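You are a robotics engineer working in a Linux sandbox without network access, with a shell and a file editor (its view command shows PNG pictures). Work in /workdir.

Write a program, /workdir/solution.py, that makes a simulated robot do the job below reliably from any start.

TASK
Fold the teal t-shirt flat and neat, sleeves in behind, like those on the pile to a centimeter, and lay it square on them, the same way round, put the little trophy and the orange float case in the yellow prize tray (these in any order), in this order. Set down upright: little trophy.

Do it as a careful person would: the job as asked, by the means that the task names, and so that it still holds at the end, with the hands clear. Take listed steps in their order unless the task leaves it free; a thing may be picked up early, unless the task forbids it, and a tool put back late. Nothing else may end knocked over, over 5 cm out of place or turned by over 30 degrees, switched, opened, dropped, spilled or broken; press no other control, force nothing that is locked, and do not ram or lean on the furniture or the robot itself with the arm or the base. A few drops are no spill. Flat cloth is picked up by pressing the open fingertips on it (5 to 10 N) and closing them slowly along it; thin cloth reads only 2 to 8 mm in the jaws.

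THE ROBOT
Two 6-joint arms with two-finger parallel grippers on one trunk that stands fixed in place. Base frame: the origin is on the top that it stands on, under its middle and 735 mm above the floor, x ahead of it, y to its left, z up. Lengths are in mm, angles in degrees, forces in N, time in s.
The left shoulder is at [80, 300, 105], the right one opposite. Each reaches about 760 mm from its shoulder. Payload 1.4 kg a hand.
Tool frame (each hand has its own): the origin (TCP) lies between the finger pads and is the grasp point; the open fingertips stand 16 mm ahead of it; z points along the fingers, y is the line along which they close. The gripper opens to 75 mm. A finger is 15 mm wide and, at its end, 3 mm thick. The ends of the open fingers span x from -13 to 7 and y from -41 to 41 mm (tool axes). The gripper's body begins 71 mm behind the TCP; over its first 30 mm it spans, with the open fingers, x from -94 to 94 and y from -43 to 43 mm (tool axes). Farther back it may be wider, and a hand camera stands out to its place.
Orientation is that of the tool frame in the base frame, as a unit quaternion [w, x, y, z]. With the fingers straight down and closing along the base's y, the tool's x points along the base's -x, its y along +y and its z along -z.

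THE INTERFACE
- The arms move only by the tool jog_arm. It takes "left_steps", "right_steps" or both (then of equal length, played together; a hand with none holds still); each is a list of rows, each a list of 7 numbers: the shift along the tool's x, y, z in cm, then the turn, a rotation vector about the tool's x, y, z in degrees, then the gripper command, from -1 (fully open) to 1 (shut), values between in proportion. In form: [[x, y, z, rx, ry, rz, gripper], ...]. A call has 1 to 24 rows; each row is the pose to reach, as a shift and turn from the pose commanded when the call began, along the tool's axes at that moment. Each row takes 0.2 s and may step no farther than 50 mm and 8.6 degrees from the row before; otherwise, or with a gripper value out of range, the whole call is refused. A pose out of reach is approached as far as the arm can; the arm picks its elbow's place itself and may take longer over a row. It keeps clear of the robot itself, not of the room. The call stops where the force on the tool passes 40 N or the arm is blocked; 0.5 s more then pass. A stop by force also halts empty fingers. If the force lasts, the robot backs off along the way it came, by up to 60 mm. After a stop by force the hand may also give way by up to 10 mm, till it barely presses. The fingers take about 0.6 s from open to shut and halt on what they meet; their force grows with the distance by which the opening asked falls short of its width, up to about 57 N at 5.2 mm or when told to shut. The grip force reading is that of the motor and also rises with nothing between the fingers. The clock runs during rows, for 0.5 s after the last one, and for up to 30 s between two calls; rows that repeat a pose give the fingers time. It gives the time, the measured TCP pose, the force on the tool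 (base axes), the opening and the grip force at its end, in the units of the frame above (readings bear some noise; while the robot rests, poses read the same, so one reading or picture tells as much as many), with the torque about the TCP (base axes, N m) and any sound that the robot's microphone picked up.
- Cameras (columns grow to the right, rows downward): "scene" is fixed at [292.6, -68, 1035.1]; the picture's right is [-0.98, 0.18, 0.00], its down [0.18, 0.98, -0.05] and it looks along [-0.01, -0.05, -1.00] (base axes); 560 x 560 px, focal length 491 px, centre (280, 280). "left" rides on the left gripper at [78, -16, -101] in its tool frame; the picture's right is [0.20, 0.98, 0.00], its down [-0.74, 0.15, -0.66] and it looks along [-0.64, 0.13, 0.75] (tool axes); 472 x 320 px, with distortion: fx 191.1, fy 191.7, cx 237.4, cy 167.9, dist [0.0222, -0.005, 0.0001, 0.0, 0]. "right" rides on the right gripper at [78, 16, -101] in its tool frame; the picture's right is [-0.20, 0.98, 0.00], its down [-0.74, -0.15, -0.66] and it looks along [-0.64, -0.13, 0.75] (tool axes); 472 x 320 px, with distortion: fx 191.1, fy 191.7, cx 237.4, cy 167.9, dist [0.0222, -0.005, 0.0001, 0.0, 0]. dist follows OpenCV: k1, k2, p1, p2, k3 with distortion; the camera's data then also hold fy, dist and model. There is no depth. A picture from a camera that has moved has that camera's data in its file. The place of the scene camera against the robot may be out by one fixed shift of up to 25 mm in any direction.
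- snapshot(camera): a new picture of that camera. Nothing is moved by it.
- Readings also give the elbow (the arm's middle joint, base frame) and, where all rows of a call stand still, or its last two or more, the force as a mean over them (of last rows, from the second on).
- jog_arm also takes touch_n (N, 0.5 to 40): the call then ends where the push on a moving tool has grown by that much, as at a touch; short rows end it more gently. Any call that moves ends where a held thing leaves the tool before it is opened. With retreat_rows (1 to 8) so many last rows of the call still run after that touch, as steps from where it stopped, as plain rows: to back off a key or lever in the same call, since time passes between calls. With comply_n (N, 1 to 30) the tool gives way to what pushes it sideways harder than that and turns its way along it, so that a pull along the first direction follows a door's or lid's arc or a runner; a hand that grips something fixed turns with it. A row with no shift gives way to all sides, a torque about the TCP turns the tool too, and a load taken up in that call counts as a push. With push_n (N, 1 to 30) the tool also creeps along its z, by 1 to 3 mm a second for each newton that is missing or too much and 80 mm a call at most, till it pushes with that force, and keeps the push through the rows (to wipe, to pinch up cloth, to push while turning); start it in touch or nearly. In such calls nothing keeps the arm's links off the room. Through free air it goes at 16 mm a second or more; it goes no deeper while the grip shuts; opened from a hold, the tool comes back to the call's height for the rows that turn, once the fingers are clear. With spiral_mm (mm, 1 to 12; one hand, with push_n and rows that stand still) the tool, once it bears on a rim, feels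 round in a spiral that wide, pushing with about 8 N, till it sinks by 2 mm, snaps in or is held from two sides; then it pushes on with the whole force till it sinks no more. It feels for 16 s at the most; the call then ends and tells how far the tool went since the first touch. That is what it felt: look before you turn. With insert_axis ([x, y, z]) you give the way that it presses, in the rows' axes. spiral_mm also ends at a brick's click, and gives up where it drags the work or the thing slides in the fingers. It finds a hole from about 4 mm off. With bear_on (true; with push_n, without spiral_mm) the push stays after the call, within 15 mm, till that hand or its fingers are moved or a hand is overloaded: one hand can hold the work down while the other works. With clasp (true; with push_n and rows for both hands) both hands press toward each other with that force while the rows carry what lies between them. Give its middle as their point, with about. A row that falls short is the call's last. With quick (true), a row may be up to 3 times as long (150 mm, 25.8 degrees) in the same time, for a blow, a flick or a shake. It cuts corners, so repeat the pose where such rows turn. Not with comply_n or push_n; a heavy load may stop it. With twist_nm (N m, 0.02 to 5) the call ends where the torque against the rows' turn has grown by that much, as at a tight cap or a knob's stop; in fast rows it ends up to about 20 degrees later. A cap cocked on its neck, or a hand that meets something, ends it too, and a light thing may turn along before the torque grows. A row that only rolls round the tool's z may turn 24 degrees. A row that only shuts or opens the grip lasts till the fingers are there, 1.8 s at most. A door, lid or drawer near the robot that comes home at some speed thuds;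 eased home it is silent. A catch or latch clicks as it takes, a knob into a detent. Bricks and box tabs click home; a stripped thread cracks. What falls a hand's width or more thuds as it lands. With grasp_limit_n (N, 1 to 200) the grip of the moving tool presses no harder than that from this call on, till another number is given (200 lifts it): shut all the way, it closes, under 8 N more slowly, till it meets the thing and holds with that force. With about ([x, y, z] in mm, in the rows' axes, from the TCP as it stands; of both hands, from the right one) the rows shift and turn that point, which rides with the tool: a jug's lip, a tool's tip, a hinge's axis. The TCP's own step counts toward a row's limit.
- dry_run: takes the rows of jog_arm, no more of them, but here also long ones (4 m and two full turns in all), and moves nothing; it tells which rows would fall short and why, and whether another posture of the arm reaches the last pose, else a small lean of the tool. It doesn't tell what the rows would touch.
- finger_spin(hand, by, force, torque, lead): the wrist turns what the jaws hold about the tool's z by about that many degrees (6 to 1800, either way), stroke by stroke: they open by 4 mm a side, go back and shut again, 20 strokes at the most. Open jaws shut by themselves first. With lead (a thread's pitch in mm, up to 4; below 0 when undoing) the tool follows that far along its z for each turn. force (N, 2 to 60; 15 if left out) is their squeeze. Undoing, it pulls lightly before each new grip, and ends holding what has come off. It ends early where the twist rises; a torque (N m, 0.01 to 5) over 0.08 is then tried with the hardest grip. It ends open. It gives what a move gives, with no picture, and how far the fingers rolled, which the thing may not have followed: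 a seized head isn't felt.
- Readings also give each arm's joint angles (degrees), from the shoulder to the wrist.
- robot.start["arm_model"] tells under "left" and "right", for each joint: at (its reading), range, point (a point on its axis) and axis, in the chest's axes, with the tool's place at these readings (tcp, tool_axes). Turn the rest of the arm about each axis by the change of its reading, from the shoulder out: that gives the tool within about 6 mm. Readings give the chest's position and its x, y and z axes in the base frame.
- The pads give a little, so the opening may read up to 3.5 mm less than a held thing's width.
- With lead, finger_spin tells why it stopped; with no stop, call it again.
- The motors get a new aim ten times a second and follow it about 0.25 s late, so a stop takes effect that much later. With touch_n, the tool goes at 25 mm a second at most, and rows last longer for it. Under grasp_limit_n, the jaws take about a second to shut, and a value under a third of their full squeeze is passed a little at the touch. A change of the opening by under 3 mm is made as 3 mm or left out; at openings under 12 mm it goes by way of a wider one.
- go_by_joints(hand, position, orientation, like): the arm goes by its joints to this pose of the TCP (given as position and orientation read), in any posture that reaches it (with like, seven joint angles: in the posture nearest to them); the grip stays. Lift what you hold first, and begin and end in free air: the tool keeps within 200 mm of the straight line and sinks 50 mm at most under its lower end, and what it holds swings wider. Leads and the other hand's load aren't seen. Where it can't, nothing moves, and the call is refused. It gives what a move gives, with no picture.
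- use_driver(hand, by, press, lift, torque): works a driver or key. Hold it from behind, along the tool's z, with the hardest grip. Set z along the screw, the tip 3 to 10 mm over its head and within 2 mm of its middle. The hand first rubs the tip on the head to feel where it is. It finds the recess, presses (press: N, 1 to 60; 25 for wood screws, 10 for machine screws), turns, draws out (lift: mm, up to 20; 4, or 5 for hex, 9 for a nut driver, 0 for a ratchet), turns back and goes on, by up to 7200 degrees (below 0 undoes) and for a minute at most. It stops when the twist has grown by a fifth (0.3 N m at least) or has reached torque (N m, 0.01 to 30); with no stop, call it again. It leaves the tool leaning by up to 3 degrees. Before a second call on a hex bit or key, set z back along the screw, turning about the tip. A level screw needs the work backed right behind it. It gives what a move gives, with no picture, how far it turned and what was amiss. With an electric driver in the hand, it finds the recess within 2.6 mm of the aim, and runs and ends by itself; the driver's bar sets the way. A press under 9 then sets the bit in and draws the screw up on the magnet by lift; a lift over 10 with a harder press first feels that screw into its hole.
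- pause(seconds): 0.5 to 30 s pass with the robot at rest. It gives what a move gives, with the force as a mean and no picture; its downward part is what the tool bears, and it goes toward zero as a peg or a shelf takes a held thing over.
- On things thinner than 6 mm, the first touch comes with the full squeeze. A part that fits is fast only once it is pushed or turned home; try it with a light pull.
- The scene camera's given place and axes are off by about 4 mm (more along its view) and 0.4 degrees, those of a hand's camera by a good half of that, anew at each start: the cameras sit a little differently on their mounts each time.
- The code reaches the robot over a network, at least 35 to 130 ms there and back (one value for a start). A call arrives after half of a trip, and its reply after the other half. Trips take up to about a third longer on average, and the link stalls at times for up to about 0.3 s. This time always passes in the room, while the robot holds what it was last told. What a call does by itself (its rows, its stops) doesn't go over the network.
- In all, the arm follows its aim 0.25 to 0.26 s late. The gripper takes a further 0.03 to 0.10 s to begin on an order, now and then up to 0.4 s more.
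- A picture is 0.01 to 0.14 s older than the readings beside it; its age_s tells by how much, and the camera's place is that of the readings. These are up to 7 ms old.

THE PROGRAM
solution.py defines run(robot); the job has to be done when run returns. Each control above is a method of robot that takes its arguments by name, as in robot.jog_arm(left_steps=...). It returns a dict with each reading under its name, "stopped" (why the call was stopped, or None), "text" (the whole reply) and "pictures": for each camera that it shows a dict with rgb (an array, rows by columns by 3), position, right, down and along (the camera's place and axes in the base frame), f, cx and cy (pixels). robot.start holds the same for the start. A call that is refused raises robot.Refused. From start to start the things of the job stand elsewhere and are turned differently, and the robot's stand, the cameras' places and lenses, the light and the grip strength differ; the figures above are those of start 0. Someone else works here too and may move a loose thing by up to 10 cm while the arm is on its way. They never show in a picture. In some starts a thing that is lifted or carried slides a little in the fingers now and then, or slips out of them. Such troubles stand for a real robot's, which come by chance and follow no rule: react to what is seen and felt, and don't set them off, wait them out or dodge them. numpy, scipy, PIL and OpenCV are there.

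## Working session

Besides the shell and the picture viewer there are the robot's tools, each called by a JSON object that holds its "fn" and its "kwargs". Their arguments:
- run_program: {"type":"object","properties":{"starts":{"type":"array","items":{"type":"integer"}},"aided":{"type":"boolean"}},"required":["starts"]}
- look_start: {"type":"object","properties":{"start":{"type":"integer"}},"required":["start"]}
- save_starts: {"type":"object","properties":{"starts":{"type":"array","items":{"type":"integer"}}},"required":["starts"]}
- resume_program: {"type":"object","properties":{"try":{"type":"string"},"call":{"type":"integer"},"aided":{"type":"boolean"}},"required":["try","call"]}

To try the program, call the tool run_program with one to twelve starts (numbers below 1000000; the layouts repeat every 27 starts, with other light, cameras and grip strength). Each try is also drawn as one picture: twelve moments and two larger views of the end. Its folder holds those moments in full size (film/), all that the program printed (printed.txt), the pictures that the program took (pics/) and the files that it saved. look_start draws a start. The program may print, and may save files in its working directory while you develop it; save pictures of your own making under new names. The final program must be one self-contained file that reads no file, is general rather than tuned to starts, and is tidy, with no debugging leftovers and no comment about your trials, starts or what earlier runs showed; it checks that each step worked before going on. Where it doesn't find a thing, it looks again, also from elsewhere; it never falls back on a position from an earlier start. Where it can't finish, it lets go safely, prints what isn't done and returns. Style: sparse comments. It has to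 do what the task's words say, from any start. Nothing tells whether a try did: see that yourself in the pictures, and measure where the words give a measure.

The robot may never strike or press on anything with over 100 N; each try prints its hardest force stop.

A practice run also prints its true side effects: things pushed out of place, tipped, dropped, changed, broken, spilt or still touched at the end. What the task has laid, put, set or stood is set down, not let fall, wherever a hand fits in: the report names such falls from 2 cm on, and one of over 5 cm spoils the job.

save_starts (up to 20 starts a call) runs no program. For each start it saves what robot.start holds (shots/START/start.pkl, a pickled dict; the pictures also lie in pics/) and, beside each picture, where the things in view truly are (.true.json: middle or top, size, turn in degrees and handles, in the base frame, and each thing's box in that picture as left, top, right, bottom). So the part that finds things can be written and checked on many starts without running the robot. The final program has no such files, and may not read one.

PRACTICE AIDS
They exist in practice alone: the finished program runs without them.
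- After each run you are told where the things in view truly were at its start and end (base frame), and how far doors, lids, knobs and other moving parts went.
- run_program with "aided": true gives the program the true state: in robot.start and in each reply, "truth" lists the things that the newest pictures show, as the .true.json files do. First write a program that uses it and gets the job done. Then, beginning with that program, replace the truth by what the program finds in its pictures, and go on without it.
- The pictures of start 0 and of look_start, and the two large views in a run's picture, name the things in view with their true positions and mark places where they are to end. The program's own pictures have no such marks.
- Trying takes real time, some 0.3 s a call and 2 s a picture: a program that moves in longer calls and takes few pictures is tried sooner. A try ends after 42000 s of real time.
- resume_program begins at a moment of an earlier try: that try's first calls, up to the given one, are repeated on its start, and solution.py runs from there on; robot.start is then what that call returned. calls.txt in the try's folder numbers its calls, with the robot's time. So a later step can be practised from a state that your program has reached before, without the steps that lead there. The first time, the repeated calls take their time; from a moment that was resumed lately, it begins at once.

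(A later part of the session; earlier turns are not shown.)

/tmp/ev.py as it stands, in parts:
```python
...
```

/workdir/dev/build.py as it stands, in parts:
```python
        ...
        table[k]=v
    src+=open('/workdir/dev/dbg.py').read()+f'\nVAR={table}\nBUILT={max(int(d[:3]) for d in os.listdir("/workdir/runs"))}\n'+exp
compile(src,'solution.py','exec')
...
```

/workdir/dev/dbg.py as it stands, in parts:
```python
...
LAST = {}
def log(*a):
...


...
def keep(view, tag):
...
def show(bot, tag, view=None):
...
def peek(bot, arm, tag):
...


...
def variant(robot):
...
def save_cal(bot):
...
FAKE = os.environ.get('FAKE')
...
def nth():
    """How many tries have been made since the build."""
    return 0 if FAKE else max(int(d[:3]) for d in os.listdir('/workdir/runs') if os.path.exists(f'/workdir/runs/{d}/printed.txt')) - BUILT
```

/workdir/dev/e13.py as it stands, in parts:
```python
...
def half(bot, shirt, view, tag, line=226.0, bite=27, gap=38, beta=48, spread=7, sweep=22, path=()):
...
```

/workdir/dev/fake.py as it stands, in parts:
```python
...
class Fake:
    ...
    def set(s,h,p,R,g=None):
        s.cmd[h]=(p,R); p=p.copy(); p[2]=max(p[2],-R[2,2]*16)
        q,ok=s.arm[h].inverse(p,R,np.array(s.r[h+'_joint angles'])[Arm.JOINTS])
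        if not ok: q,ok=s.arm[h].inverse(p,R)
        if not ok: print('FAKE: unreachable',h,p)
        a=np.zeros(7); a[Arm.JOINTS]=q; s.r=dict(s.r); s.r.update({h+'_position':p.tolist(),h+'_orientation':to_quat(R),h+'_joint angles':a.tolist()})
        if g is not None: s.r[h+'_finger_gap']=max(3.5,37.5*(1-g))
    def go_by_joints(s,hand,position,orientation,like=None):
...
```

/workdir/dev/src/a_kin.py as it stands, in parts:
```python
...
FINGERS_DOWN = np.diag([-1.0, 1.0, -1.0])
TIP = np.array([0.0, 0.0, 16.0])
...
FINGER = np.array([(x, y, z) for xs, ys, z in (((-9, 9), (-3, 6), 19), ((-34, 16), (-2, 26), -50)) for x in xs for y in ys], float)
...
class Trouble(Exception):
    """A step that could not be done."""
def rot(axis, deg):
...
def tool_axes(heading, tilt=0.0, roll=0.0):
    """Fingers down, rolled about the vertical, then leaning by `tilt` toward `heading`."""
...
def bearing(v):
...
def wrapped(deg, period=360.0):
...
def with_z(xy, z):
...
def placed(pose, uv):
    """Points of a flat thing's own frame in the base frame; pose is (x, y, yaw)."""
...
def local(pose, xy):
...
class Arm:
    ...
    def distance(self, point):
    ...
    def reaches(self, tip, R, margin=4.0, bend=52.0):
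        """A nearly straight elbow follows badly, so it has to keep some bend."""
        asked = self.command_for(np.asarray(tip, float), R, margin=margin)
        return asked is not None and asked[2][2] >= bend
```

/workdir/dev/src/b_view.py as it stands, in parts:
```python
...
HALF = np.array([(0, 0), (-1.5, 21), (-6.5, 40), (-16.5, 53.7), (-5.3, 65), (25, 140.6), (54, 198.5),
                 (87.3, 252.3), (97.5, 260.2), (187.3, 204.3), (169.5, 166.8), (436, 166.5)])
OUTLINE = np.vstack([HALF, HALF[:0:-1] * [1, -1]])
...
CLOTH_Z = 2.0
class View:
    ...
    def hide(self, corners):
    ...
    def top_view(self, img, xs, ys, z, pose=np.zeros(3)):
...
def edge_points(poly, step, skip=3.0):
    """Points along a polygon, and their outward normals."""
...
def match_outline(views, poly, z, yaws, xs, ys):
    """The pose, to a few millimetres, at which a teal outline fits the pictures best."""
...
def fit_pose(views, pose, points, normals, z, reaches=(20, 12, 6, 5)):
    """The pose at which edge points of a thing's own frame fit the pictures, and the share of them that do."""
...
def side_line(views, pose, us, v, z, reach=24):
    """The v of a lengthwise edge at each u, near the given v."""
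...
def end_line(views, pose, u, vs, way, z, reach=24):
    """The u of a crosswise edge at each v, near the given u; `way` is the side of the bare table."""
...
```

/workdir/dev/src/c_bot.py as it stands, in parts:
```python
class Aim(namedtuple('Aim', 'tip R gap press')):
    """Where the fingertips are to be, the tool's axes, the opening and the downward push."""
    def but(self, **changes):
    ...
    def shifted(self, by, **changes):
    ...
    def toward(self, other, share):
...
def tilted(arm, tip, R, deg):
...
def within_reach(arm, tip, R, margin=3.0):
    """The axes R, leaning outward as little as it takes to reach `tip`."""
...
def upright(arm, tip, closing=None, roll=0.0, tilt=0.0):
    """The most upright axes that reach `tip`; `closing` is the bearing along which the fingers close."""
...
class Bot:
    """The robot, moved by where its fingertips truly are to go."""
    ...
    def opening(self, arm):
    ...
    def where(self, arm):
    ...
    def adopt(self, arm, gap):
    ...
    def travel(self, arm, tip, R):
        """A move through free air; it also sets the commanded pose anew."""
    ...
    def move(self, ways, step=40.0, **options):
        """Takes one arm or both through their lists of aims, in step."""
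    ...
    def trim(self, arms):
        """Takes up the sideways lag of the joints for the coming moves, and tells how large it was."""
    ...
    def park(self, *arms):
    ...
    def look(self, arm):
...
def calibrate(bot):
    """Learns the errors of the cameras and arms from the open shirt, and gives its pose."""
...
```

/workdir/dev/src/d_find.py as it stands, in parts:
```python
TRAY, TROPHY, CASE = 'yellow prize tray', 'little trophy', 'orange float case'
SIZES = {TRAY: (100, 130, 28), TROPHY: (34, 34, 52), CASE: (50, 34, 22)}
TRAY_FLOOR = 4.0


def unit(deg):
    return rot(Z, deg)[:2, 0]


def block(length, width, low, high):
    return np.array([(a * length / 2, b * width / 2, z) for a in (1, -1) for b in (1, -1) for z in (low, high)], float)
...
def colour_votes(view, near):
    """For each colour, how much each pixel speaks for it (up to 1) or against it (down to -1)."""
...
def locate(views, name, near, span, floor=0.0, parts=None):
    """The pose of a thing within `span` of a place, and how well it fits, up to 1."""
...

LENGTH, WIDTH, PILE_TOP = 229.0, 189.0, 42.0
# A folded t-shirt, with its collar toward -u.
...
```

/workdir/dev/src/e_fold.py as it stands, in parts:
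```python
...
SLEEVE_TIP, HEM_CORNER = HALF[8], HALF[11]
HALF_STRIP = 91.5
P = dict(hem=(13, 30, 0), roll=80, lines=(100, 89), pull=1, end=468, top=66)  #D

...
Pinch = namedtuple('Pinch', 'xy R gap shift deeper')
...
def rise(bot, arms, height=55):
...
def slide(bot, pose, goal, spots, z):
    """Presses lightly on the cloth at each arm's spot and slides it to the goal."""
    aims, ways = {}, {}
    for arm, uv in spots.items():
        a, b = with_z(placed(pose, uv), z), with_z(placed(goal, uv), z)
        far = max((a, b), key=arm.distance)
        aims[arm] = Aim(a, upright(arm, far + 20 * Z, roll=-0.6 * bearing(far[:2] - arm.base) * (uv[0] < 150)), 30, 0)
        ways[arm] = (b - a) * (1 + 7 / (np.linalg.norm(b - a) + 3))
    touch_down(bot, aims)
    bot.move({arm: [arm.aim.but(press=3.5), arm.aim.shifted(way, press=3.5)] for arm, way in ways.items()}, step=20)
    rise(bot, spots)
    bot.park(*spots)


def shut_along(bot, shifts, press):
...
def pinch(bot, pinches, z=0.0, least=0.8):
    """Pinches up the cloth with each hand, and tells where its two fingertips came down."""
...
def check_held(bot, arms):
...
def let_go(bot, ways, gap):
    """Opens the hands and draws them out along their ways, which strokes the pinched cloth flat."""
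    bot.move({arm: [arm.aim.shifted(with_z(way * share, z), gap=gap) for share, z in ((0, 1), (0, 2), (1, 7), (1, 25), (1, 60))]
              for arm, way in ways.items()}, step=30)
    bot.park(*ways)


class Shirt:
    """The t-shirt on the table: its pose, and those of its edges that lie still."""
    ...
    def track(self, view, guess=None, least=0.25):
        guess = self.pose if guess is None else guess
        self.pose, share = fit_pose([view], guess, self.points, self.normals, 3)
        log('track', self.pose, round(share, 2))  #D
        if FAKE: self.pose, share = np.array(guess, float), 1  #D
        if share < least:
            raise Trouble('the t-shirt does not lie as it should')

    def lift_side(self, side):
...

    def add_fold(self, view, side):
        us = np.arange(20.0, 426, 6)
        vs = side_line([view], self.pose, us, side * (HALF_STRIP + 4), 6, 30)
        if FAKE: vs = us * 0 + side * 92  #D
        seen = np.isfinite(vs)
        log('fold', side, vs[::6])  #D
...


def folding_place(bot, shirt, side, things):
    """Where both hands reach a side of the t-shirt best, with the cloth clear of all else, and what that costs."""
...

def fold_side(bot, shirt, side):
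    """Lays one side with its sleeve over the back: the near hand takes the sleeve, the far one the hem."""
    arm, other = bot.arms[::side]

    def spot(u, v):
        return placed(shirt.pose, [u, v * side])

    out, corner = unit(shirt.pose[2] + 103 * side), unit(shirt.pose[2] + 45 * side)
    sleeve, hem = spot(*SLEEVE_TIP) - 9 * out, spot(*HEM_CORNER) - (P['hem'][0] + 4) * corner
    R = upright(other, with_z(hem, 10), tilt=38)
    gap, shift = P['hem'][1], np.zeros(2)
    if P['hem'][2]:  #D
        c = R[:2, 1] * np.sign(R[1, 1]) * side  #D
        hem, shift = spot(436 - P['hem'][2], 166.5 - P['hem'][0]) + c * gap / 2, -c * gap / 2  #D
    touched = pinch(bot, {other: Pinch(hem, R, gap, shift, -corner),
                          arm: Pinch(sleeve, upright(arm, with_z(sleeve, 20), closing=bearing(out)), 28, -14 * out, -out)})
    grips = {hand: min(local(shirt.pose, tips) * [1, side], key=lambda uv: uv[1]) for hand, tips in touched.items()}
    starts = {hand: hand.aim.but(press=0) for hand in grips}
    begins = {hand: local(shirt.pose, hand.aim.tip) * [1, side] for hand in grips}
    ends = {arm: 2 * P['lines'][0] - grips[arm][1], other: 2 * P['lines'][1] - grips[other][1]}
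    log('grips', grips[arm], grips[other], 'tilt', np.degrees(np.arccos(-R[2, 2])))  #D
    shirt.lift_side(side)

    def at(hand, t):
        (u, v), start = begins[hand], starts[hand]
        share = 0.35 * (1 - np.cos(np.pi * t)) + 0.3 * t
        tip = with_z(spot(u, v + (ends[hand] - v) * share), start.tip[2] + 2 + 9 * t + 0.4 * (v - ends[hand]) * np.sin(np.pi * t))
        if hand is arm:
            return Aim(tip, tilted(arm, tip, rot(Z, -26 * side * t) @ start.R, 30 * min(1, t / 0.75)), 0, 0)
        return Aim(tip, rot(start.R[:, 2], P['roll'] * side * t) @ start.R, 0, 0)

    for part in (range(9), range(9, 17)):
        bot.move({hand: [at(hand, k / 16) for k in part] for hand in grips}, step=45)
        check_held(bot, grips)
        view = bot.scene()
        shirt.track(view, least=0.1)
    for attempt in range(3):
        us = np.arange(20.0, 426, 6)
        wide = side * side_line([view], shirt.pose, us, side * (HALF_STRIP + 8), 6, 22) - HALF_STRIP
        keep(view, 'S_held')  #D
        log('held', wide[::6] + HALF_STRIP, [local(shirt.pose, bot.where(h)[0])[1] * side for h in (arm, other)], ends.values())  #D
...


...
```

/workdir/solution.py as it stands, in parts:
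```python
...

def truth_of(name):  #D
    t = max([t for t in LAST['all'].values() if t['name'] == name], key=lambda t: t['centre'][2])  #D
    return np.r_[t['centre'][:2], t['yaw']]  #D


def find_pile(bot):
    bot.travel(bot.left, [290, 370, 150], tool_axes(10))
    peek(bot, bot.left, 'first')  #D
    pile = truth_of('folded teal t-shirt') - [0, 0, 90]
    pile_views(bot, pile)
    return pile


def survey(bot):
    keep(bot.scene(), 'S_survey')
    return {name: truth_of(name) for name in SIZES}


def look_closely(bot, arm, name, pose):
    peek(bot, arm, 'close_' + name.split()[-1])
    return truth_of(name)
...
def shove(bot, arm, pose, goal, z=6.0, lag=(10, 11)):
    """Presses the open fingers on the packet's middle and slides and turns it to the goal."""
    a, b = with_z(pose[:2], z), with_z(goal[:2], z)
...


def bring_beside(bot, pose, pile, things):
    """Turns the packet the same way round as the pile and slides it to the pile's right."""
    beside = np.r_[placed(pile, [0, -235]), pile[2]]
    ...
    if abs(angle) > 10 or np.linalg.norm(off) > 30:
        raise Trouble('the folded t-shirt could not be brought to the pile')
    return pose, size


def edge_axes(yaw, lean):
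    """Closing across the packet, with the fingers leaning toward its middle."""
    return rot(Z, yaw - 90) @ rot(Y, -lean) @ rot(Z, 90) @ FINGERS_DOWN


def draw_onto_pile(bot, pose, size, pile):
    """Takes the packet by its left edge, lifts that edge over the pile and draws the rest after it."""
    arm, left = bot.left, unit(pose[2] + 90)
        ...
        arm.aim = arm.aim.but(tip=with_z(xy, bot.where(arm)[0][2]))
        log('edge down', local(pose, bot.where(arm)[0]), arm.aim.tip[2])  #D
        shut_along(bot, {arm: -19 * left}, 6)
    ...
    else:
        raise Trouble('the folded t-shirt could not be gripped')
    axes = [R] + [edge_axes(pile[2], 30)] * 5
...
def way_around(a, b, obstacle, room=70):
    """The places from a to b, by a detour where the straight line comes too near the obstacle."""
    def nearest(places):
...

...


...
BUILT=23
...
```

```bash
cd /workdir
python3 - <<'E'
p='dev/src/d_find.py'; s=open(p).read()
a=s.index("LENGTH, WIDTH, PILE_TOP")
s=s[:a].rstrip('\n')+'''


def search(bot, name, scene):
    """Finds a thing in the scene picture, or else with the right hand's camera from several places."""
    views = [scene]
    for tip in ([330, -330, 170], [300, -150, 170], [280, -450, 170], None):
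        pose, fit = locate(views[-1:], name, np.array([400, -330, 0.0]), 300)
        log('search', name, pose, round(fit, 2), 'true', truth_of(name))  #D
        if FAKE: pose, fit = truth_of(name), 1  #D
        if fit > LEAST_FIT[name] or tip is None:
            break
        bot.travel(bot.right, tip, tool_axes(bearing(tip[:2] - bot.right.base), 15))
        views.append(bot.look(bot.right))
    if len(views) > 1:
        bot.park(bot.right)
    return pose if fit > LEAST_FIT[name] else None


def survey(bot):
    scene = bot.scene()
    keep(scene, 'S_survey')  #D
    found = {name: search(bot, name, scene) for name in SIZES}
    return {name: pose for name, pose in found.items() if pose is not None}


def clearance(points, boxes):
    """The least gap between the points and the upright boxes (pose, size); below zero where they overlap."""
    gaps = [np.inf]
    for pose, size in boxes:
        beyond = np.abs(local(pose, points)) - np.array(size[:2]) / 2
        if np.shape(points)[-1] == 3:
            beyond = np.c_[beyond, points[:, 2] - size[2]]
        gaps.append((np.linalg.norm(np.maximum(beyond, 0), axis=-1) + np.minimum(beyond.max(-1), 0)).min())
    return min(gaps)


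# The outline of a t-shirt of the pile, with its collar toward -u.
PACKET = np.array([(-99.5, 0), (-101, 20), (-105, 35), (-110, 50), (-99, 62), (-90, 89), (-78, 92.5), (90, 91), (108, 76), (112.5, 20)])
PACKET = np.vstack([PACKET, PACKET[:0:-1] * [1, -1]])
PILE_SIZE = np.array([224.0, 186.0, 42.0])


def packet_views(bot, pose, top):
    """Pictures from above the collar and both sides of a folded t-shirt whose top is that high."""
    arm, views = bot.left, []
    for u, v, heading in ((30, -45, 90), (-70, 0, 0), (30, 45, -90)):
        tip = with_z(placed(pose, [u, v]), max(top + 80, 115))
        outward = bearing(tip[:2] - arm.base)
        bot.travel(arm, tip, tool_axes(outward, 0, np.clip(wrapped(pose[2] + heading - outward), -100, 100)))
        views.append(bot.look(arm))
        keep(views[-1], 'l_packet')  #D
    bot.park(arm)
    return views


def spot_packet(views, guess, z, span, turned):
    grid = np.arange(-span, span + 1, 4.0)
    return match_outline(views, PACKET, z, guess[2] + np.arange(-turned, turned + 1, 3), guess[0] + grid, guess[1] + grid)


def find_pile(bot, shirt):
    views = []
    for tip in ([230, 350, 175], [330, 440, 150], [350, 290, 150], [200, 440, 175]):
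        bot.travel(bot.left, tip, tool_axes(bearing(tip[:2] - bot.left.base), 10))
        views.append(bot.look(bot.left))
        keep(views[-1], 'l_first')  #D
        for part in (OUTLINE[:, 0] < 190, np.abs(OUTLINE[:, 1]) < 170):
            views[-1].hide(with_z(placed(shirt, OUTLINE[part]), CLOTH_Z))
        score, pile = spot_packet(views, np.array([400, 400, 0]), 27, 300, 36)
        log('pile?', pile, score / len(views))  #D
        if FAKE: return true_pile()  #D
        if len(views) > 1 and score > 0.8:
            pile, share = fit_pose(packet_views(bot, pile, PILE_SIZE[2]) + views, pile, *edge_points(PACKET, 5), (8, 27), (24, 14, 10))
            log('pile', pile, share, 'true', true_pile())  #D
            if share > 0.25:
                return pile
    raise Trouble('the pile of t-shirts was not found')


def slope(at, edge):
    seen = np.isfinite(edge)
    return theilslopes(edge[seen], at[seen])[0]


def measure_packet(views, pose, z):
    """The pose of the box round a folded t-shirt, and its length and width; NaN for a length that isn't seen."""
    us, vs = np.arange(-75, 96, 5.0), np.arange(-70, 71, 4.0)
    for reach in (24, 18):
        left, right = (side_line(views, pose, us, v, z, reach) for v in (95, -95))
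        fold, collar = end_line(views, pose, 112, vs, 1, z, reach), end_line(views, pose, -104, vs, -1, z, reach)
        if min(np.isfinite(edge).sum() for edge in (left, right, collar)) < 8:
            raise Trouble('the edges of the folded t-shirt were not seen')
        low = np.array([np.nanpercentile(collar, 3), np.nanpercentile(right, 15)])
        size = np.array([np.nanpercentile(fold, 85) if np.isfinite(fold).sum() > 7 else np.nan, np.nanpercentile(left, 85)]) - low
        pose = np.r_[placed(pose, low + np.where(np.isnan(size), PILE_SIZE[:2], size) / 2),
                     pose[2] + np.degrees(slope(us, left) + slope(us, right)) / 2]
    return pose, size


def find_print(views, near, z):
    """The middle of the yellow print, in space, and the bearing across it; None if it isn't wholly seen."""
    xs, ys = (at + np.arange(-110, 111, 1.5) for at in near[:2])
    H, g, slants = np.diag([0, 0, 0.1]), 0.1 * z * Z, []
    for view in views:
        top, seen = view.top_view(colour_votes(view, near)['yellow'] - view.teal.clip(0, 1), xs, ys, z)
        count, labels, stats, _ = cv2.connectedComponentsWithStats((top > 0.4).astype(np.uint8))
        blob = labels == 1 + np.argmax(stats[1:, cv2.CC_STAT_AREA]) if count > 1 else labels > 0
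        if 500 < blob.sum() < 1500 and seen[cv2.dilate(blob.astype(np.uint8), np.ones((5, 5))) > 0].all():
            i, j = np.nonzero(blob)
            (a, b), (_, c) = np.cov(xs[i], ys[j])
            slants.append(near[2] + wrapped(np.degrees(np.arctan2(2 * b, a - c)) / 2 - 90 - near[2], 180))
            ray = np.array([xs[i].mean(), ys[j].mean(), z]) - view.pos
            across = np.eye(3) - np.outer(ray, ray) / (ray @ ray)
            H, g = H + across, g + across @ view.pos
    log('print', slants, np.linalg.solve(H, g) if slants else None)  #D
    return np.r_[np.linalg.solve(H, g)[:2], np.mean(slants)] if slants else None
'''
s=s.replace("TRAY_FLOOR = 4.0\n","LEAST_FIT = {TRAY: 0.45, TROPHY: 0.15, CASE: 0.45}\nTRAY_FLOOR = 4.0\n")
open(p,'w').write(s)

p='dev/src/a_kin.py'; s=open(p).read()
s=s.replace('''        return asked is not None and asked[2][2] >= bend
''','''        return asked is not None and asked[2][2] >= bend

    def cramped(self, tip, R):
        """Whether the hand or its camera would come too near the arm's own foot."""
        return self.distance(tip + R @ [78, -16 * self.side, -117]) < 80 or self.distance(tip - 120 * R[:, 2]) < 115
''')
open(p,'w').write(s)

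p='dev/dbg.py'; s=open(p).read()
s=s.replace("os.path.exists(f'/workdir/runs/{d}/printed.txt')) - BUILT","os.path.exists(f'/workdir/runs/{d}/printed.txt')) - BUILT - 1")
s+='''

def truth_of(name):
    t = [t for t in LAST.get('all', {}).values() if t['name'] == name]
    if not t: return np.full(3, np.nan)
    t = max(t, key=lambda t: t['centre'][2])
    return np.r_[t['centre'][:2], t.get('yaw', 0)]


def true_pile():
    return truth_of('folded teal t-shirt') - [0, 0, 90]


def state(tag, frame):
    a = LAST.get('all', {})
    if 'teal t-shirtFalse' in a:
        t = a['teal t-shirtFalse']
        log('STATE', tag, 'centre', local(frame, t['centre']), 'neck', local(frame, t['neck']), 'top', t['top_z'], 'corners', local(frame, np.array(t['own_corners'])).ravel(),
            'pile', *[np.r_[local(frame, a[k]['centre']), a[k]['yaw'] - 90 - frame[2]] for k in ('folded teal t-shirtTrue', 'folded teal t-shirtFalse') if k in a])
'''
open(p,'w').write(s)

p='dev/src/e_fold.py'; s=open(p).read()
s=s.replace('''def unit(deg):
    return rot(Z, deg)[:2, 0]


''','')
s=s.replace("P = dict(hem=(13, 30, 0), roll=80, lines=(100, 89), pull=1, end=468, top=66)  #D","P = dict(apex=(95, 48), endz=(22, 24), lines=(100, 103, 92, 96), pull=1, end=474, top=66, lean=35, lift=135, along=6, slack=14, press=3, roll=80, corner=(17, 30))  #D")
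s=s.replace('''        a, b = with_z(placed(pose, uv), z), with_z(placed(goal, uv), z)
        far = max((a, b), key=arm.distance)
        aims[arm] = Aim(a, upright(arm, far + 20 * Z, roll=-0.6 * bearing(far[:2] - arm.base) * (uv[0] < 150)), 30, 0)
''','''        for farther in range(0, 100, 10):
            a, b = (with_z(placed(at, np.add(uv, [farther, 0])), z) for at in (pose, goal))
            far = max((a, b), key=arm.distance)
            aims[arm] = Aim(a, upright(arm, far + 20 * Z, roll=-0.6 * bearing(far[:2] - arm.base) * (uv[0] < 150)), 30, 0)
            if not any(arm.cramped(tip, aims[arm].R) for tip in (a, b)):
                break
''')
s=s.replace('''    """Opens the hands and draws them out along their ways, which strokes the pinched cloth flat."""
    bot.move({arm: [arm.aim.shifted(with_z(way * share, z), gap=gap) for share, z in ((0, 1), (0, 2), (1, 7), (1, 25), (1, 60))]
              for arm, way in ways.items()}, step=30)
    bot.park(*ways)
''','''    """Opens the hands and draws them out along their ways, which strokes the pinched cloth flat."""
    bot.move({arm: [arm.aim.shifted(with_z(way * share, z), gap=gap) for share, z in ((0, 1), (0, 2), (1, 7), (1, 25), (1, 60))]
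              for arm, way in ways.items()}, step=30)
    views = [bot.look(arm) for arm in ways]
    bot.park(*ways)
    return views
''')
s=s.replace('''    def add_fold(self, view, side):
        us = np.arange(20.0, 426, 6)
        vs = side_line([view], self.pose, us, side * (HALF_STRIP + 4), 6, 30)''','''    def add_fold(self, views, side):
        us = np.arange(20.0, 426, 6)
        vs = side_line(views, self.pose, us, side * (HALF_STRIP + 4), FOLD_Z, 30)''')
s=s.replace("HALF_STRIP = 91.5\n","HALF_STRIP, FOLD_Z = 91.5, (5, 8)\n")
a=s.index('def fold_side')
s=s[:a]+'''def fold_side(bot, shirt, side):
    """Lays one side with its sleeve over the back: the near hand takes the sleeve, the far one the hem."""
    arm, other = bot.arms[::side]

    def spot(u, v):
        return placed(shirt.pose, [u, v * side])

    out, corner = unit(shirt.pose[2] + 103 * side), unit(shirt.pose[2] + 45 * side)
    inset, gap = P['corner'] if side > 0 else (17, 30)
    sleeve, hem = spot(*SLEEVE_TIP) - 9 * out, spot(*HEM_CORNER) - inset * corner
    touched = pinch(bot, {other: Pinch(hem, upright(other, with_z(hem, 10), tilt=38), gap, np.zeros(2), -corner),
                          arm: Pinch(sleeve, upright(arm, with_z(sleeve, 20), closing=bearing(out)), 28, -14 * out, -out)})
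    grips = {hand: min(local(shirt.pose, tips) * [1, side], key=lambda uv: uv[1]) for hand, tips in touched.items()}
    starts = {hand: hand.aim.but(press=0) for hand in grips}
    begins = {hand: local(shirt.pose, hand.aim.tip) * [1, side] for hand in grips}
    second = shirt.half[-side] is not None
    ends = {arm: 2 * P['lines'][second] - grips[arm][1], other: 2 * P['lines'][2 + (side > 0)] - grips[other][1]}
    log('grips', grips[arm], grips[other])  #D
    shirt.lift_side(side)

    def at(hand, t):
        """The hands rise and sink about as far as they advance, so that the cloth isn't pulled along the table."""
        (u, v), start, k = begins[hand], starts[hand], hand is other
        share = max(0, t - 0.18) / 0.82 if k else t
        gone, left = (v - ends[hand]) * share, (v - ends[hand]) * (1 - share)
        z = min(start.tip[2] + 3 + 8 * min(1, 6 * t) + gone, P['apex'][k], P['endz'][k] + 0.9 * left)
        tip = with_z(spot(u, v - gone), z)
        if k:
            return Aim(tip, rot(start.R[:, 2], (P['roll'] if side > 0 else 80) * side * share) @ start.R, 0, 0)
        return Aim(tip, tilted(arm, tip, rot(Z, -26 * side * t) @ start.R, 30 * min(1, t / 0.75)), 0, 0)

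    for part in (range(6), range(6, 11), range(11, 15), range(15, 17)):
        bot.move({hand: [at(hand, k / 16) for k in part] for hand in grips}, step=45)
        check_held(bot, grips)
        view = bot.scene()
        shirt.track(view, least=0.1)
    for attempt in range(3):
        us = np.arange(20.0, 426, 6)
        views = [view, bot.look(other)]
        wide = side * side_line(views, shirt.pose, us, side * (HALF_STRIP + 8), FOLD_Z, 22) - HALF_STRIP
        keep(view, 'S_held'); keep(views[1], other.name[0] + '_held')  #D
        log('held', wide[::6] + HALF_STRIP, np.array([local(shirt.pose, bot.where(h)[0])[1] * side for h in (arm, other)]), np.array([*ends.values()]))  #D
        excess = {hand: np.nanmedian(wide[near]) if np.isfinite(wide[near]).sum() > 3 else 0.0
                  for hand, near in ((arm, us < 170), (other, (us > 310) & (us < 410)))}
        if attempt == 2 or max(excess.values()) < 2.5 or not P['pull']:
            break
        for hand in grips:
            ends[hand] -= np.clip(2 * excess[hand], 0, 20)
        bot.move({hand: [at(hand, 1).shifted(5 * Z), at(hand, 1)] for hand in grips})
        view = bot.scene()
        shirt.track(view, least=0.1)
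    bot.move({hand: [hand.aim.shifted(-7 * Z)] for hand in grips})
    views = let_go(bot, {hand: 12 * unit(shirt.pose[2] - 90 * side) for hand in (other, arm)}, 18)
    view = bot.scene()
    show(bot, 'flap', view); keep(views[0], other.name[0] + '_flap')  #D
    shirt.track(view)
    shirt.add_fold([view, views[0]], side)
    return view


def fold_in_half(bot, shirt, view):
    """Draws the shoulders low over the strip to its hem, so that the sleeves end inside and the front on top."""
    yaw, pinches, corners = shirt.pose[2], {}, {}
    for arm in bot.arms:
        vs = np.arange(8.0, 76, 3)
        off = end_line([view], shirt.pose, -2, vs * arm.side, -1, 3, 30) - np.interp(vs, HALF[:6, 1], HALF[:6, 0])
        vs = arm.side * side_line([view], shirt.pose, np.arange(20.0, 50, 3), HALF_STRIP * arm.side, FOLD_Z, 30)
        if FAKE: off, vs = np.zeros(9), np.full(9, 91)  #D
        if min(np.isfinite(off).sum(), np.isfinite(vs).sum()) < 3:
            raise Trouble('a shoulder of the t-shirt was not seen')
        corners[arm] = np.array([9 + np.nanmedian(off), arm.side * np.nanmedian(vs)])
        out = unit(yaw + 132 * arm.side)
        pinches[arm] = Pinch(placed(shirt.pose, corners[arm]) - 10 * out, tool_axes(yaw - 138 * arm.side, P['lean']), 38, -19 * out, -out)
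    touched = pinch(bot, pinches, z=3, least=1.0)
    grips = {arm: max(local(shirt.pose, tips), key=lambda uv: uv[0]) for arm, tips in touched.items()}
    starts = {arm: local(shirt.pose, arm.aim.tip) for arm in grips}
    shoulders = np.mean([*corners.values()], 0)
    us = np.arange(240, 390)
    middle = np.polyval(np.polyfit(us, (shirt.half[1] - shirt.half[-1])[us] / 2, 1), 400)
    log('corners', *corners.values(), 'grips', *grips.values(), 'middle', middle)  #D

    def at(arm, share, z):
        u, v = starts[arm]
        u += (P['end'] + 2 * (shoulders[0] - 9) - grips[arm][0] - u) * share
        v += 7 * arm.side * min(1, 4 * share) + (middle - shoulders[1]) * share
        return Aim(with_z(placed(shirt.pose, [u, v]), z), tool_axes(yaw - (138 - 96 * share) * arm.side, P['lean']), 0, 0)

    top = P['top']
    bot.move({arm: [at(arm, *point) for point in ((0, 12), (0.05, 30), (0.22, top - 15), (0.46, top - 5), (0.7, top), (0.89, top))] for arm in grips})
    check_held(bot, grips)
    bot.trim(grips)
    bot.move({arm: [at(arm, *point) for point in ((0.95, top - 10), (0.99, 40), (1, 20))] for arm in grips})
    show(bot, 'halfheld'); state('halfheld', shirt.pose)  #D
    let_go(bot, {arm: 22 * unit(yaw + 48 * arm.side) for arm in grips}, 22)
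    show(bot, 'half'); state('half', shirt.pose)  #D
    return np.r_[placed(shirt.pose, [361 + shoulders[0] - 9, middle]), yaw + 180]


def fold(bot, pose, things):
    """Folds the t-shirt on the table, and tells about where the packet lies."""
    shirt = Shirt(pose)
    first = min((1, -1), key=lambda side: folding_place(bot, shirt, side, things)[0])
    for side in (first, -first):
        cost, goal = folding_place(bot, shirt, side, things)
        log('goal', goal, cost)  #D
        arm, other = bot.arms[::side]
        spots = {arm: (50, 125 * side), other: (50, -125 * side)} if side == first else {other: (70, -60 * side), arm: (330, -60 * side)}
        if np.linalg.norm(goal[:2] - shirt.pose[:2]) > 6:
            slide(bot, shirt.pose, goal, spots, 0 if side == first else 4)
            shirt.track(bot.scene(), goal)
        view = fold_side(bot, shirt, side)
    return fold_in_half(bot, shirt, view)
'''
open(p,'w').write(s)
E
cat > dev/src/f_stack.py <<'E'


PACKET_Z = 6, 14


def shove(bot, arm, pose, goal, z=7.0, force=4.0):
    """Presses the open fingers on the packet's middle and slides and turns it to the goal."""
    a, b = with_z(pose, z), with_z(goal, z)
    angle, length = wrapped(goal[2] - pose[2]), np.linalg.norm(b - a)
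    # The packet lags behind the hand, in its turn less so while it also slides.
    angle += np.clip(2 * angle, -6, 6) * (1 - 0.8 * min(1, length / 80)) + 0.06 * angle
    b = b + (b - a) * 9 / (length + 4)
    first, last = (bearing(p[:2] - arm.base) for p in (a, b))
    R = rot(Z, (first + last - angle) / 2) @ FINGERS_DOWN
    R = within_reach(arm, max((a, b), key=arm.distance) + 12 * Z, R)
    bot.travel(arm, a + 90 * Z, R)
    bot.move({arm: [Aim(a + 45 * Z, R, 70, 0)]})
    bot.trim([arm])
    bot.move({arm: [Aim(a + 10 * Z, R, 70, 0), Aim(a, R, 70, force - 1)]}, step=15)
    level = bot.where(arm)[0][2]
    log('shove', arm.name, pose, goal, 'level', level, 'tilt', np.degrees(np.arccos(-R[2, 2])))  #D
    count = int(max(abs(angle) / 7.5, np.linalg.norm(b - a) / 22)) + 1
    bot.move({arm: [Aim(with_z(a + (b - a) * t, level), rot(Z, angle * t) @ R, 70, force) for t in np.linspace(0, 1, count + 1)]})
    rise(bot, [arm], 80)
    bot.park(arm)


def packet_on_table(bot, guess, closely=True):
    """The packet's pose and size, and the pictures of it."""
    views = [bot.scene()]
    keep(views[0], 'S_packet')  #D
    if FAKE: return np.array(guess), np.array([224, 186]), packet_views(bot, guess, 25)  #D
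    score, pose = spot_packet(views, guess, 10, 160, 30)
    log('spot', pose, score)  #D
    if score < 0.85 or closely:
        views += packet_views(bot, pose if score > 0.85 else guess, 25)
        score, pose = spot_packet(views, guess, 10, 160, 30)
    if score < 0.5:
        raise Trouble('the folded t-shirt was not found')
    pose, size = measure_packet(views, pose, PACKET_Z)
    log('packet', pose, size, score); state('packet', pose)  #D
    return pose, size, views


def bring_beside(bot, pose, pile, things):
    """Turns the packet the same way round as the pile and slides it to the pile's right."""
    def move_to(goal, closely):
        shove(bot, min(bot.arms, key=lambda arm: max(arm.distance(pose), arm.distance(goal))), pose, goal)
        return packet_on_table(bot, goal, closely)

    beside = np.r_[placed(pile, [0, -235]), pile[2]]
    spots = np.stack(np.meshgrid(np.arange(220, 380, 10.0), np.arange(-80, 160, 10.0)), -1).reshape(-1, 2)
    room = min(spots, key=lambda xy: 10 * max(0, 170 - clearance(xy, things)) + 0.2 * np.linalg.norm(xy - beside[:2])
               + max(0, min(arm.distance(xy) for arm in bot.arms) - 360))
    pose, size, views = move_to(np.r_[room, pose[2]], False)
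    for _ in range(7):
        angle, off = wrapped(beside[2] - pose[2]), local(beside, pose)
        if abs(angle) < 3 and abs(off[0]) < 6 and abs(off[1]) < 15:
            break
        pose, size, views = move_to(beside, True) if abs(angle) < 25 else move_to(np.r_[room, beside[2]], False)
    if abs(wrapped(beside[2] - pose[2])) > 10 or np.linalg.norm(local(beside, pose)) > 30:
        raise Trouble('the folded t-shirt could not be brought to the pile')
    return pose, size, views


def edge_axes(yaw, lean):
    """Closing across the packet, with the fingers leaning toward its middle."""
    return rot(Z, yaw - 90) @ rot(Y, -lean) @ rot(Z, 90) @ FINGERS_DOWN


def draw_onto_pile(bot, pose, size, pile):
    """Takes the packet by its left edge, lifts that edge over the pile and draws the rest after it."""
    arm, left = bot.left, unit(pose[2] + 90)
    bite, along = 26, P['along']
    edge = placed(pose, [along, size[1] / 2])
    v0, v1, top = local(pile, edge)[1] - bite, size[1] / 2 - bite + P['slack'], P['lift']
    way = [with_z(placed(pile, [along, v]), z) for v, z in
           ((v0, 40), (v0 + 15, 100), (v0 + 55, top), (-30, top + 5), (v1 - 55, top), (v1 - 24, 25 + 0.6 * top), (v1 - 8, 75), (v1, 56))]
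    R = within_reach(arm, with_z(edge, 20), edge_axes(pose[2], 20))
    for attempt in range(3):
        xy = edge - (bite + 5 * attempt - 19) * left
        bot.travel(arm, with_z(xy, 90), R)
        for z in (60, 46):
            bot.move({arm: [Aim(with_z(xy, z), R, 38, 0)]})
            bot.trim([arm])
        bot.move({arm: [Aim(with_z(xy, 14), R, 38, 0), Aim(with_z(xy, 5), R, 38, 3)]}, step=15)
        arm.aim = arm.aim.but(tip=with_z(xy, bot.where(arm)[0][2]))
        log('edge down', local(pose, bot.where(arm)[0]), arm.aim.tip[2])  #D
        shut_along(bot, {arm: -19 * left}, 6)
        peek(bot, arm, 'edge'); show(bot, 'edge'); log('gap', bot.opening(arm), local(pose, bot.where(arm)[0])); state('edge', pose)  #D
        if bot.opening(arm) > 3:
            break
        bot.move({arm: [arm.aim.shifted(3 * Z, gap=38, press=0), arm.aim.shifted(70 * Z, gap=38, press=0)]})
    else:
        raise Trouble('the folded t-shirt could not be gripped')
    aims = [Aim(tip, edge_axes(pile[2], 30) if k else R, 0, 0) for k, tip in enumerate(way)]
    bot.move({arm: aims[:5]}, step=25)
    check_held(bot, [arm])
    peek(bot, arm, 'over'); state('over', pile)  #D
    bot.trim([arm])
    bot.move({arm: aims[5:]}, step=25)
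    peek(bot, arm, 'laid'); log('laid', local(pile, bot.where(arm)[0])); state('laid', pile)  #D
    let_go(bot, {arm: 30 * unit(pile[2] + 90)}, 24)


def stack(bot, pose, pile, things):
    pose, size, views = bring_beside(bot, pose, pile, things)
    fish = find_print(views, np.r_[placed(pose, [45, 0]), pose[2]], 22)
    draw_onto_pile(bot, pose, size, pile)
    for attempt in range(3):
        views = packet_views(bot, pile, 70)
        seen = find_print(views, np.r_[placed(pile, [45, 0]), pile[2]], 64)
        state('onpile', pile)  #D
        if fish is None or seen is None:
            raise Trouble('the print was not seen')
        now = np.r_[placed(seen, local(fish, pose)), seen[2] + pose[2] - fish[2]]
        log('on pile', local(pile, now), now[2] - pile[2], 'fish in packet', local(pose, fish), fish[2] - pose[2])  #D
        try: log('union', *(lambda p, s: (local(pile, p), p[2] - pile[2], s))(*measure_packet(views, pile, (20, 50))))  #D
        except Trouble: pass  #D
        if attempt == 2 or np.abs(local(pile, now)).max() < 3 and abs(now[2] - pile[2]) < 2:
            break
        shove(bot, bot.left, now, pile, 50, P['press'])
E
cat > dev/src/g_main.py <<'E'


CARRY_Z = 40.0


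def finger_points(tip, R, gap):
    """Points along the edges of both fingers."""
    edges = np.linspace(FINGER[:4] * [0.8, 0.6, 1] - [0, 0, 3], FINGER[4:], 8).reshape(-1, 3) + [0, gap / 2, 0] - TIP
    return np.vstack([edges, edges * [1, -1, 1]]) @ R.T + tip


def way_around(a, b, obstacle, room=70):
    """The places from a to b, by a detour where the straight line comes too near the obstacle."""
    def nearest(places):
        line = np.vstack([np.linspace(p, q, 30) for p, q in zip([a] + places, places)])
        return np.linalg.norm(line - obstacle, axis=1).min()

    ways = [[b]] + [[obstacle + r * unit(deg), b] for r in (85, 110, 140) for deg in range(0, 360, 20)]
    room = min(room, *(np.linalg.norm(p - obstacle) - 2 for p in (a, b)))
    return min(ways, key=lambda way: 20 * max(0, room - nearest(way)) + np.linalg.norm(np.diff([a] + way, axis=0), axis=1).sum())


def choose_grasp(arm, name, pose, others):
    """The axes and the width for gripping a small thing low down, leaning as little as may be."""
    tip, options = with_z(pose, 2), []
    outward = bearing(tip[:2] - arm.base)
    for quarter in range(4):
        heading, width = pose[2] + 90 * quarter, SIZES[name][1 - quarter % 2]
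        for lean in range(0, 51, 3) if abs(wrapped(heading - outward)) < 100 else []:
            R = tool_axes(heading, lean)
            if arm.reaches(tip + (CARRY_Z + 6) * Z, R) and not arm.cramped(tip, R):
                room = clearance(finger_points(tip, R, width + 24), others)
                options.append((lean + 0.4 * width + 0.1 * abs(wrapped(heading - outward)) + 5 * max(0, 10 - room), R, width))
                break
    if not options:
        raise Trouble(f'the {name} is out of reach')
    return min(options, key=lambda option: option[0])[1:]


def look_closely(bot, arm, name, near, floor=0.0):
    view = bot.look(arm)
    pose, fit = locate([view], name, near, 110, floor)
    keep(view, 'r_close_' + name.split()[-1]); log('close', name, pose, round(fit, 2), 'true', truth_of(name))  #D
    if FAKE: return np.array(near)  #D
    if fit < LEAST_FIT[name]:
        raise Trouble(f'the {name} is not where it was')
    return pose


def pick(bot, arm, name, pose, others):
    """Grips a small thing low down and lifts it; tells where the fingers were and how wide it is."""
    for _ in range(5):
        R, width = choose_grasp(arm, name, pose, others)
        gap = min(75, width + 30)
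        if np.linalg.norm(arm.aim.tip[:2] - pose[:2]) > 1 and arm.aim.tip[2] < 80:
            bot.move({arm: [arm.aim.but(tip=with_z(arm.aim.tip, 85))]})
        bot.travel(arm, with_z(pose, 85), R)
        bot.move({arm: [arm.aim.but(gap=gap)] * 2})
        seen = look_closely(bot, arm, name, pose)
        moved, pose = np.linalg.norm(seen[:2] - pose[:2]), seen
        if moved > 15:
            continue
        R, width = choose_grasp(arm, name, pose, others)
        gap = min(75, width + 30)
        for z in (64, 36):
            bot.move({arm: [Aim(with_z(pose, z), R, gap, 0)]})
            bot.trim([arm])
        seen = look_closely(bot, arm, name, pose)
        moved, pose = np.linalg.norm(seen[:2] - pose[:2]), seen
        if moved < 8:
            break
    else:
        raise Trouble(f'the {name} did not stay in its place')
    bot.move({arm: [Aim(with_z(pose, 18), R, gap, 0)]})
    bot.trim([arm])
    bot.move({arm: [Aim(with_z(pose, 5), R, gap, 0), Aim(with_z(pose, 2), R, gap, 1.5)]})
    grip = Aim(with_z(pose, bot.where(arm)[0][2] + 1), R, gap, 0)
    bot.move({arm: [grip]})
    for _ in range(4):
        before = bot.opening(arm)
        bot.move({arm: [grip.but(gap=0)] * 4}, grasp_limit_n=20)
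        if before - bot.opening(arm) < 1:
            break
    grip = grip.but(tip=with_z(pose, bot.where(arm)[0][2]), gap=0)
    log('grip', name, grip.tip, 'gap', bot.opening(arm), 'tilt', np.degrees(np.arccos(-R[2, 2])))  #D
    if FAKE: bot.read[arm.name + '_finger_gap'] = width  #D
    if not width - 4.5 < bot.opening(arm) < width + 3:
        raise Trouble(f'the {name} was not gripped squarely')
    bot.move({arm: [grip.shifted(10 * Z), grip.shifted(CARRY_Z * Z)]}, step=15)
    return grip, width


def choose_slot(arm, name, grip, width, tray, others):
    """Where in the tray to set a thing down, and the hand's axes there."""
    inside = np.array(SIZES[TRAY][:2]) / 2 - 4
    length = sum(SIZES[name][:2]) - width
    body = block(length, width, 0, SIZES[name][2]) @ rot(Z, bearing(grip.R[:2, 1]) + 90).T
    fingers = finger_points(grip.tip[2] * Z, grip.R, width + 10)
    options = []
    for angle in range(-180, 180, 10):
        shape = np.vstack([body, fingers]) @ rot(Z, angle).T + TRAY_FLOOR * Z
        for along in (-34, -28, -22, 22, 28, 34):
            slot = with_z(placed(tray, [0, along]), 0)
            points = shape + slot
            room = min((inside - np.abs(local(tray, points[points[:, 2] < 31]))).min(), clearance(points, others))
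            off = abs(wrapped(bearing(grip.R[:2, 1]) + angle - 90 - bearing(slot[:2] - arm.base)))
            options.append((0.05 * off - min(room, 11) - 0.03 * abs(along) - 0.01 * arm.distance(slot) * (name == TROPHY), room, slot, angle))
    for _, room, slot, angle in sorted(options, key=lambda option: option[0]):
        R = rot(Z, angle) @ grip.R
        if room > 2 and not arm.cramped(slot, R) and all(arm.reaches(slot + z * Z, R) for z in (5, CARRY_Z + 6)):
            return slot, R
    raise Trouble(f'no place for the {name} was found in the tray')


def put_in_tray(bot, name, found):
    arm, tray = bot.right, found[TRAY]
    others = [(found[other], SIZES[other]) for other in found if other not in (name, TRAY)]
    grip, width = pick(bot, arm, name, found[name], others + [(tray, SIZES[TRAY])])
    for _ in range(4):
        slot, R = choose_slot(arm, name, grip, width, tray, others)
        start, goal = arm.aim, Aim(with_z(slot, grip.tip[2] + CARRY_Z), R, 0, 0)
        places = way_around(start.tip[:2], slot[:2], found[TROPHY][:2]) if name == CASE and TROPHY in found else [slot]
        bot.move({arm: [start.toward(goal, (k + 1) / len(places)).but(tip=with_z(xy, goal.tip[2])) for k, xy in enumerate(places)]}, step=30)
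        if FAKE: bot.read[arm.name + '_finger_gap'] = width  #D
        if abs(bot.opening(arm) - width) > 6:
            raise Trouble(f'the {name} slipped out of the fingers')
        seen, fit = locate([bot.look(arm), bot.scene()], TRAY, tray, 110)
        peek(bot, arm, 'tray'); log('tray', seen, fit, 'true', truth_of(TRAY), 'slot', local(truth_of(TRAY), slot))  #D
        if fit < LEAST_FIT[TRAY] or np.linalg.norm(seen[:2] - tray[:2]) < 8:
            break
        tray = seen
    for z in (CARRY_Z - 4, 16):
        bot.trim([arm])
        bot.move({arm: [goal.but(tip=with_z(slot, grip.tip[2] + z))]})
    bot.move({arm: [goal.but(tip=with_z(slot, grip.tip[2] + TRAY_FLOOR + 3)), goal.but(tip=with_z(slot, grip.tip[2] + TRAY_FLOOR - 1), press=2)]}, step=6)
    rest = goal.but(tip=with_z(slot, bot.where(arm)[0][2] + 1))
    log('set', bot.where(arm)[0] - with_z(slot, grip.tip[2]), bot.opening(arm))  #D
    bot.move({arm: [rest, rest.but(gap=width + 8), rest.but(gap=width + 8)]})
    bot.move({arm: [rest.shifted(z * Z, gap=width + wider) for z, wider in ((6, 10), (14, 16), (40, 16), (85, 16))]}, step=25)
    peek(bot, arm, 'set')  #D
    bot.park(arm)


def in_tray(found, name):
    return name in found and TRAY in found and np.all(np.abs(local(found[TRAY], found[name])) < np.array(SIZES[TRAY][:2]) / 2 - 15)


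def fill_tray(bot):
    for attempt in range(8):
        found = survey(bot)
        left = [name for name in (TROPHY, CASE) if not in_tray(found, name)]
        if FAKE: left = [TROPHY, CASE][attempt:]  #D
        ready = [name for name in left if name in found and TRAY in found]
        if attempt == 7 or not ready:
            break
        try:
            put_in_tray(bot, min(ready, key=lambda name: bot.right.distance(found[name])), found)
        except Trouble as trouble:
            log('trouble', trouble)  #D
            withdraw(bot, 60)
    if left:
        raise Trouble('not seen standing in the tray: ' + ', '.join(left))


def withdraw(bot, gap):
    """Sets down what the hands hold, opens them and takes them away."""
    for arm in bot.arms:
        for _ in range(2):
            try:
                bot.adopt(arm, arm.aim.gap)
                if arm.aim.tip[2] < 190:
                    wide = max(gap, bot.opening(arm))
                    bot.move({arm: [arm.aim.shifted(z * Z, gap=wide) for z in (1, 2, 3, max(10, 95 - arm.aim.tip[2]))]})
                bot.park(arm)
                break
            except (Trouble, bot.robot.Refused):
                continue


def do_shirt(bot):
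    pose = calibrate(bot)
    save_cal(bot)  #D
    pile = find_pile(bot, pose)
    pole = [(np.array([0, 0, deg]), (92, 38, 999)) for deg in range(0, 180, 45)]
    things = [(at, SIZES[name]) for name, at in survey(bot).items()] + pole + [(pile, PILE_SIZE + [6, 16, 0])]
    stack(bot, fold(bot, pose, things), pile, things)


def run(robot):
    P.update(**eval(variant(robot)))  #D
    bot = Bot(robot)
    for job, step in (('the t-shirt', do_shirt), ('the prize tray', fill_tray)):
        try:
            step(bot)
        except (Trouble, robot.Refused) as trouble:
            print(f'Not done, {job}: {trouble}')
            withdraw(bot, 30)
E
python3 dev/build.py && time python3 dev/fake.py 15 26 2>&1 | cut -c1-170 | grep -v '^\[.*\(track\|held\|fold \|search\|close\|gaps\)'
```

```text
[4] cal [-11.9  -2.6  -5.7   0.4  -0.4  -0.4] [ 0.1 -0.3  0.1 -0.1 -0.2  0.   0.   0.   0.   0.2  0.5  0.   0.6 -1.1 -0.3  0.1 -0.1 -0.   0.1 -0.1  0.
[4] pile? [628. 260. -30.] 0.11240929811832695
[5] goal [ 75. -55.   0.] 5.023404877625956
[6] grips [101.7 239.4] [427.5 137.4]
[7] goal [90. 30.  0.] 17.22697566742141
[7] grips [101.6 239. ] [427.7 137.4]
[8] corners [ 9. 91.] [  9. -91.] grips [28.  73.6] [ 28.1 -74.4] middle 0.0
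[9] shove left [451.  30. 180.] [340. -80. 180.] level 0.9767044732749994 tilt 9.37500000000001
[10] shove right [340. -80. 180.] [340. -80.  16.] level 0.4861718395510799 tilt 0.0
[10] shove left [340. -80.  16.] [460.8  40.1  16. ] level 0.6114319980232832 tilt 10.499999999999991
[11] print [] None
[11] edge down [ 3.3 90.6] 1.102383135924713
[11] gap 3.5 [ 0.3 76.9]
[11] laid [ 6. 81.]
[11] print [] None
[12] grip orange float case [ 377. -485.    2.] gap 3.5 tilt 0.0
[13] tray [  38.5 -397.   -21. ] 0.0 true [ 196. -431.   87.] slot [  0. -22.]
[13] set [-0.7  0.9  1.1] 3.5
[14] grip orange float case [ 377. -485.    2.] gap 3.5 tilt 0.0
[15] tray [  38.5 -397.   -21. ] 0.0 true [ 196. -431.   87.] slot [  0. -22.]
[15] set [-0.7  0.9  1.1] 3.5
[4] cal [-3.  -1.8 -4.4  0.1 -0.1  0.1] [-0.  -0.3  0.1  0.1 -0.1 -0.   0.  -0.   0.   0.2  0.5  0.   1.1 -1.8 -0.6  0.1 -0.   0.   0.1  0.1  0.9 -0.1
[4] pile? [632. 264. -27.] 0.10702613132451874
[5] goal [80. 45.  0.] 9.106350424207877
[5] grips [101.7 239.3] [427.6 137.5]
[6] goal [ 75. -55.   0.] 5.753747659175118
[7] grips [101.7 239.4] [427.5 137.4]
[8] corners [ 9. 91.] [  9. -91.] grips [28.4 74.9] [ 28.  -73.4] middle 0.0
[8] shove right [436. -55. 180.] [320.  50. 180.] level 0.8929000295572429 tilt 3.37499999999996
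[9] shove left [320.  50. 180.] [320.  50.  17.] level 0.5149096542005651 tilt 0.0
[9] shove left [320.  50.  17.] [498.7 132.3  17. ] level 0.6444131668755144 tilt 9.37500000000001
[10] print [] None
[10] edge down [ 3.4 89.6] 1.1872806264571807
[10] gap 3.5 [ 0.3 74.8]
[10] laid [ 6. 81.]
[11] print [] None
[12] grip little trophy [ 398.  -285.     1.8] gap 3.5 tilt 0.0
[12] tray [  72.5 -364.5   -4. ] -0.06258100300831893 true [ 224. -353.   90.] slot [  0. -22.]
[12] set [-1.   0.3  1.2] 3.5
[14] grip orange float case [ 523.  -210.     2.2] gap 3.5 tilt 11.999999999999988
[28] tray [ 108.  -374.8   80. ] -0.2730959360333361 true [ 224. -353.   90.] slot [  0. -34.]
[28] set [-2.8  0.7  0.7] 3.5
Not done, the t-shirt: the print was not seen
15 calls 164 t 249
Not done, the t-shirt: the print was not seen
26 calls 162 t 244
real	0m45.801s
user	0m44.126s
sys	0m1.214s
```

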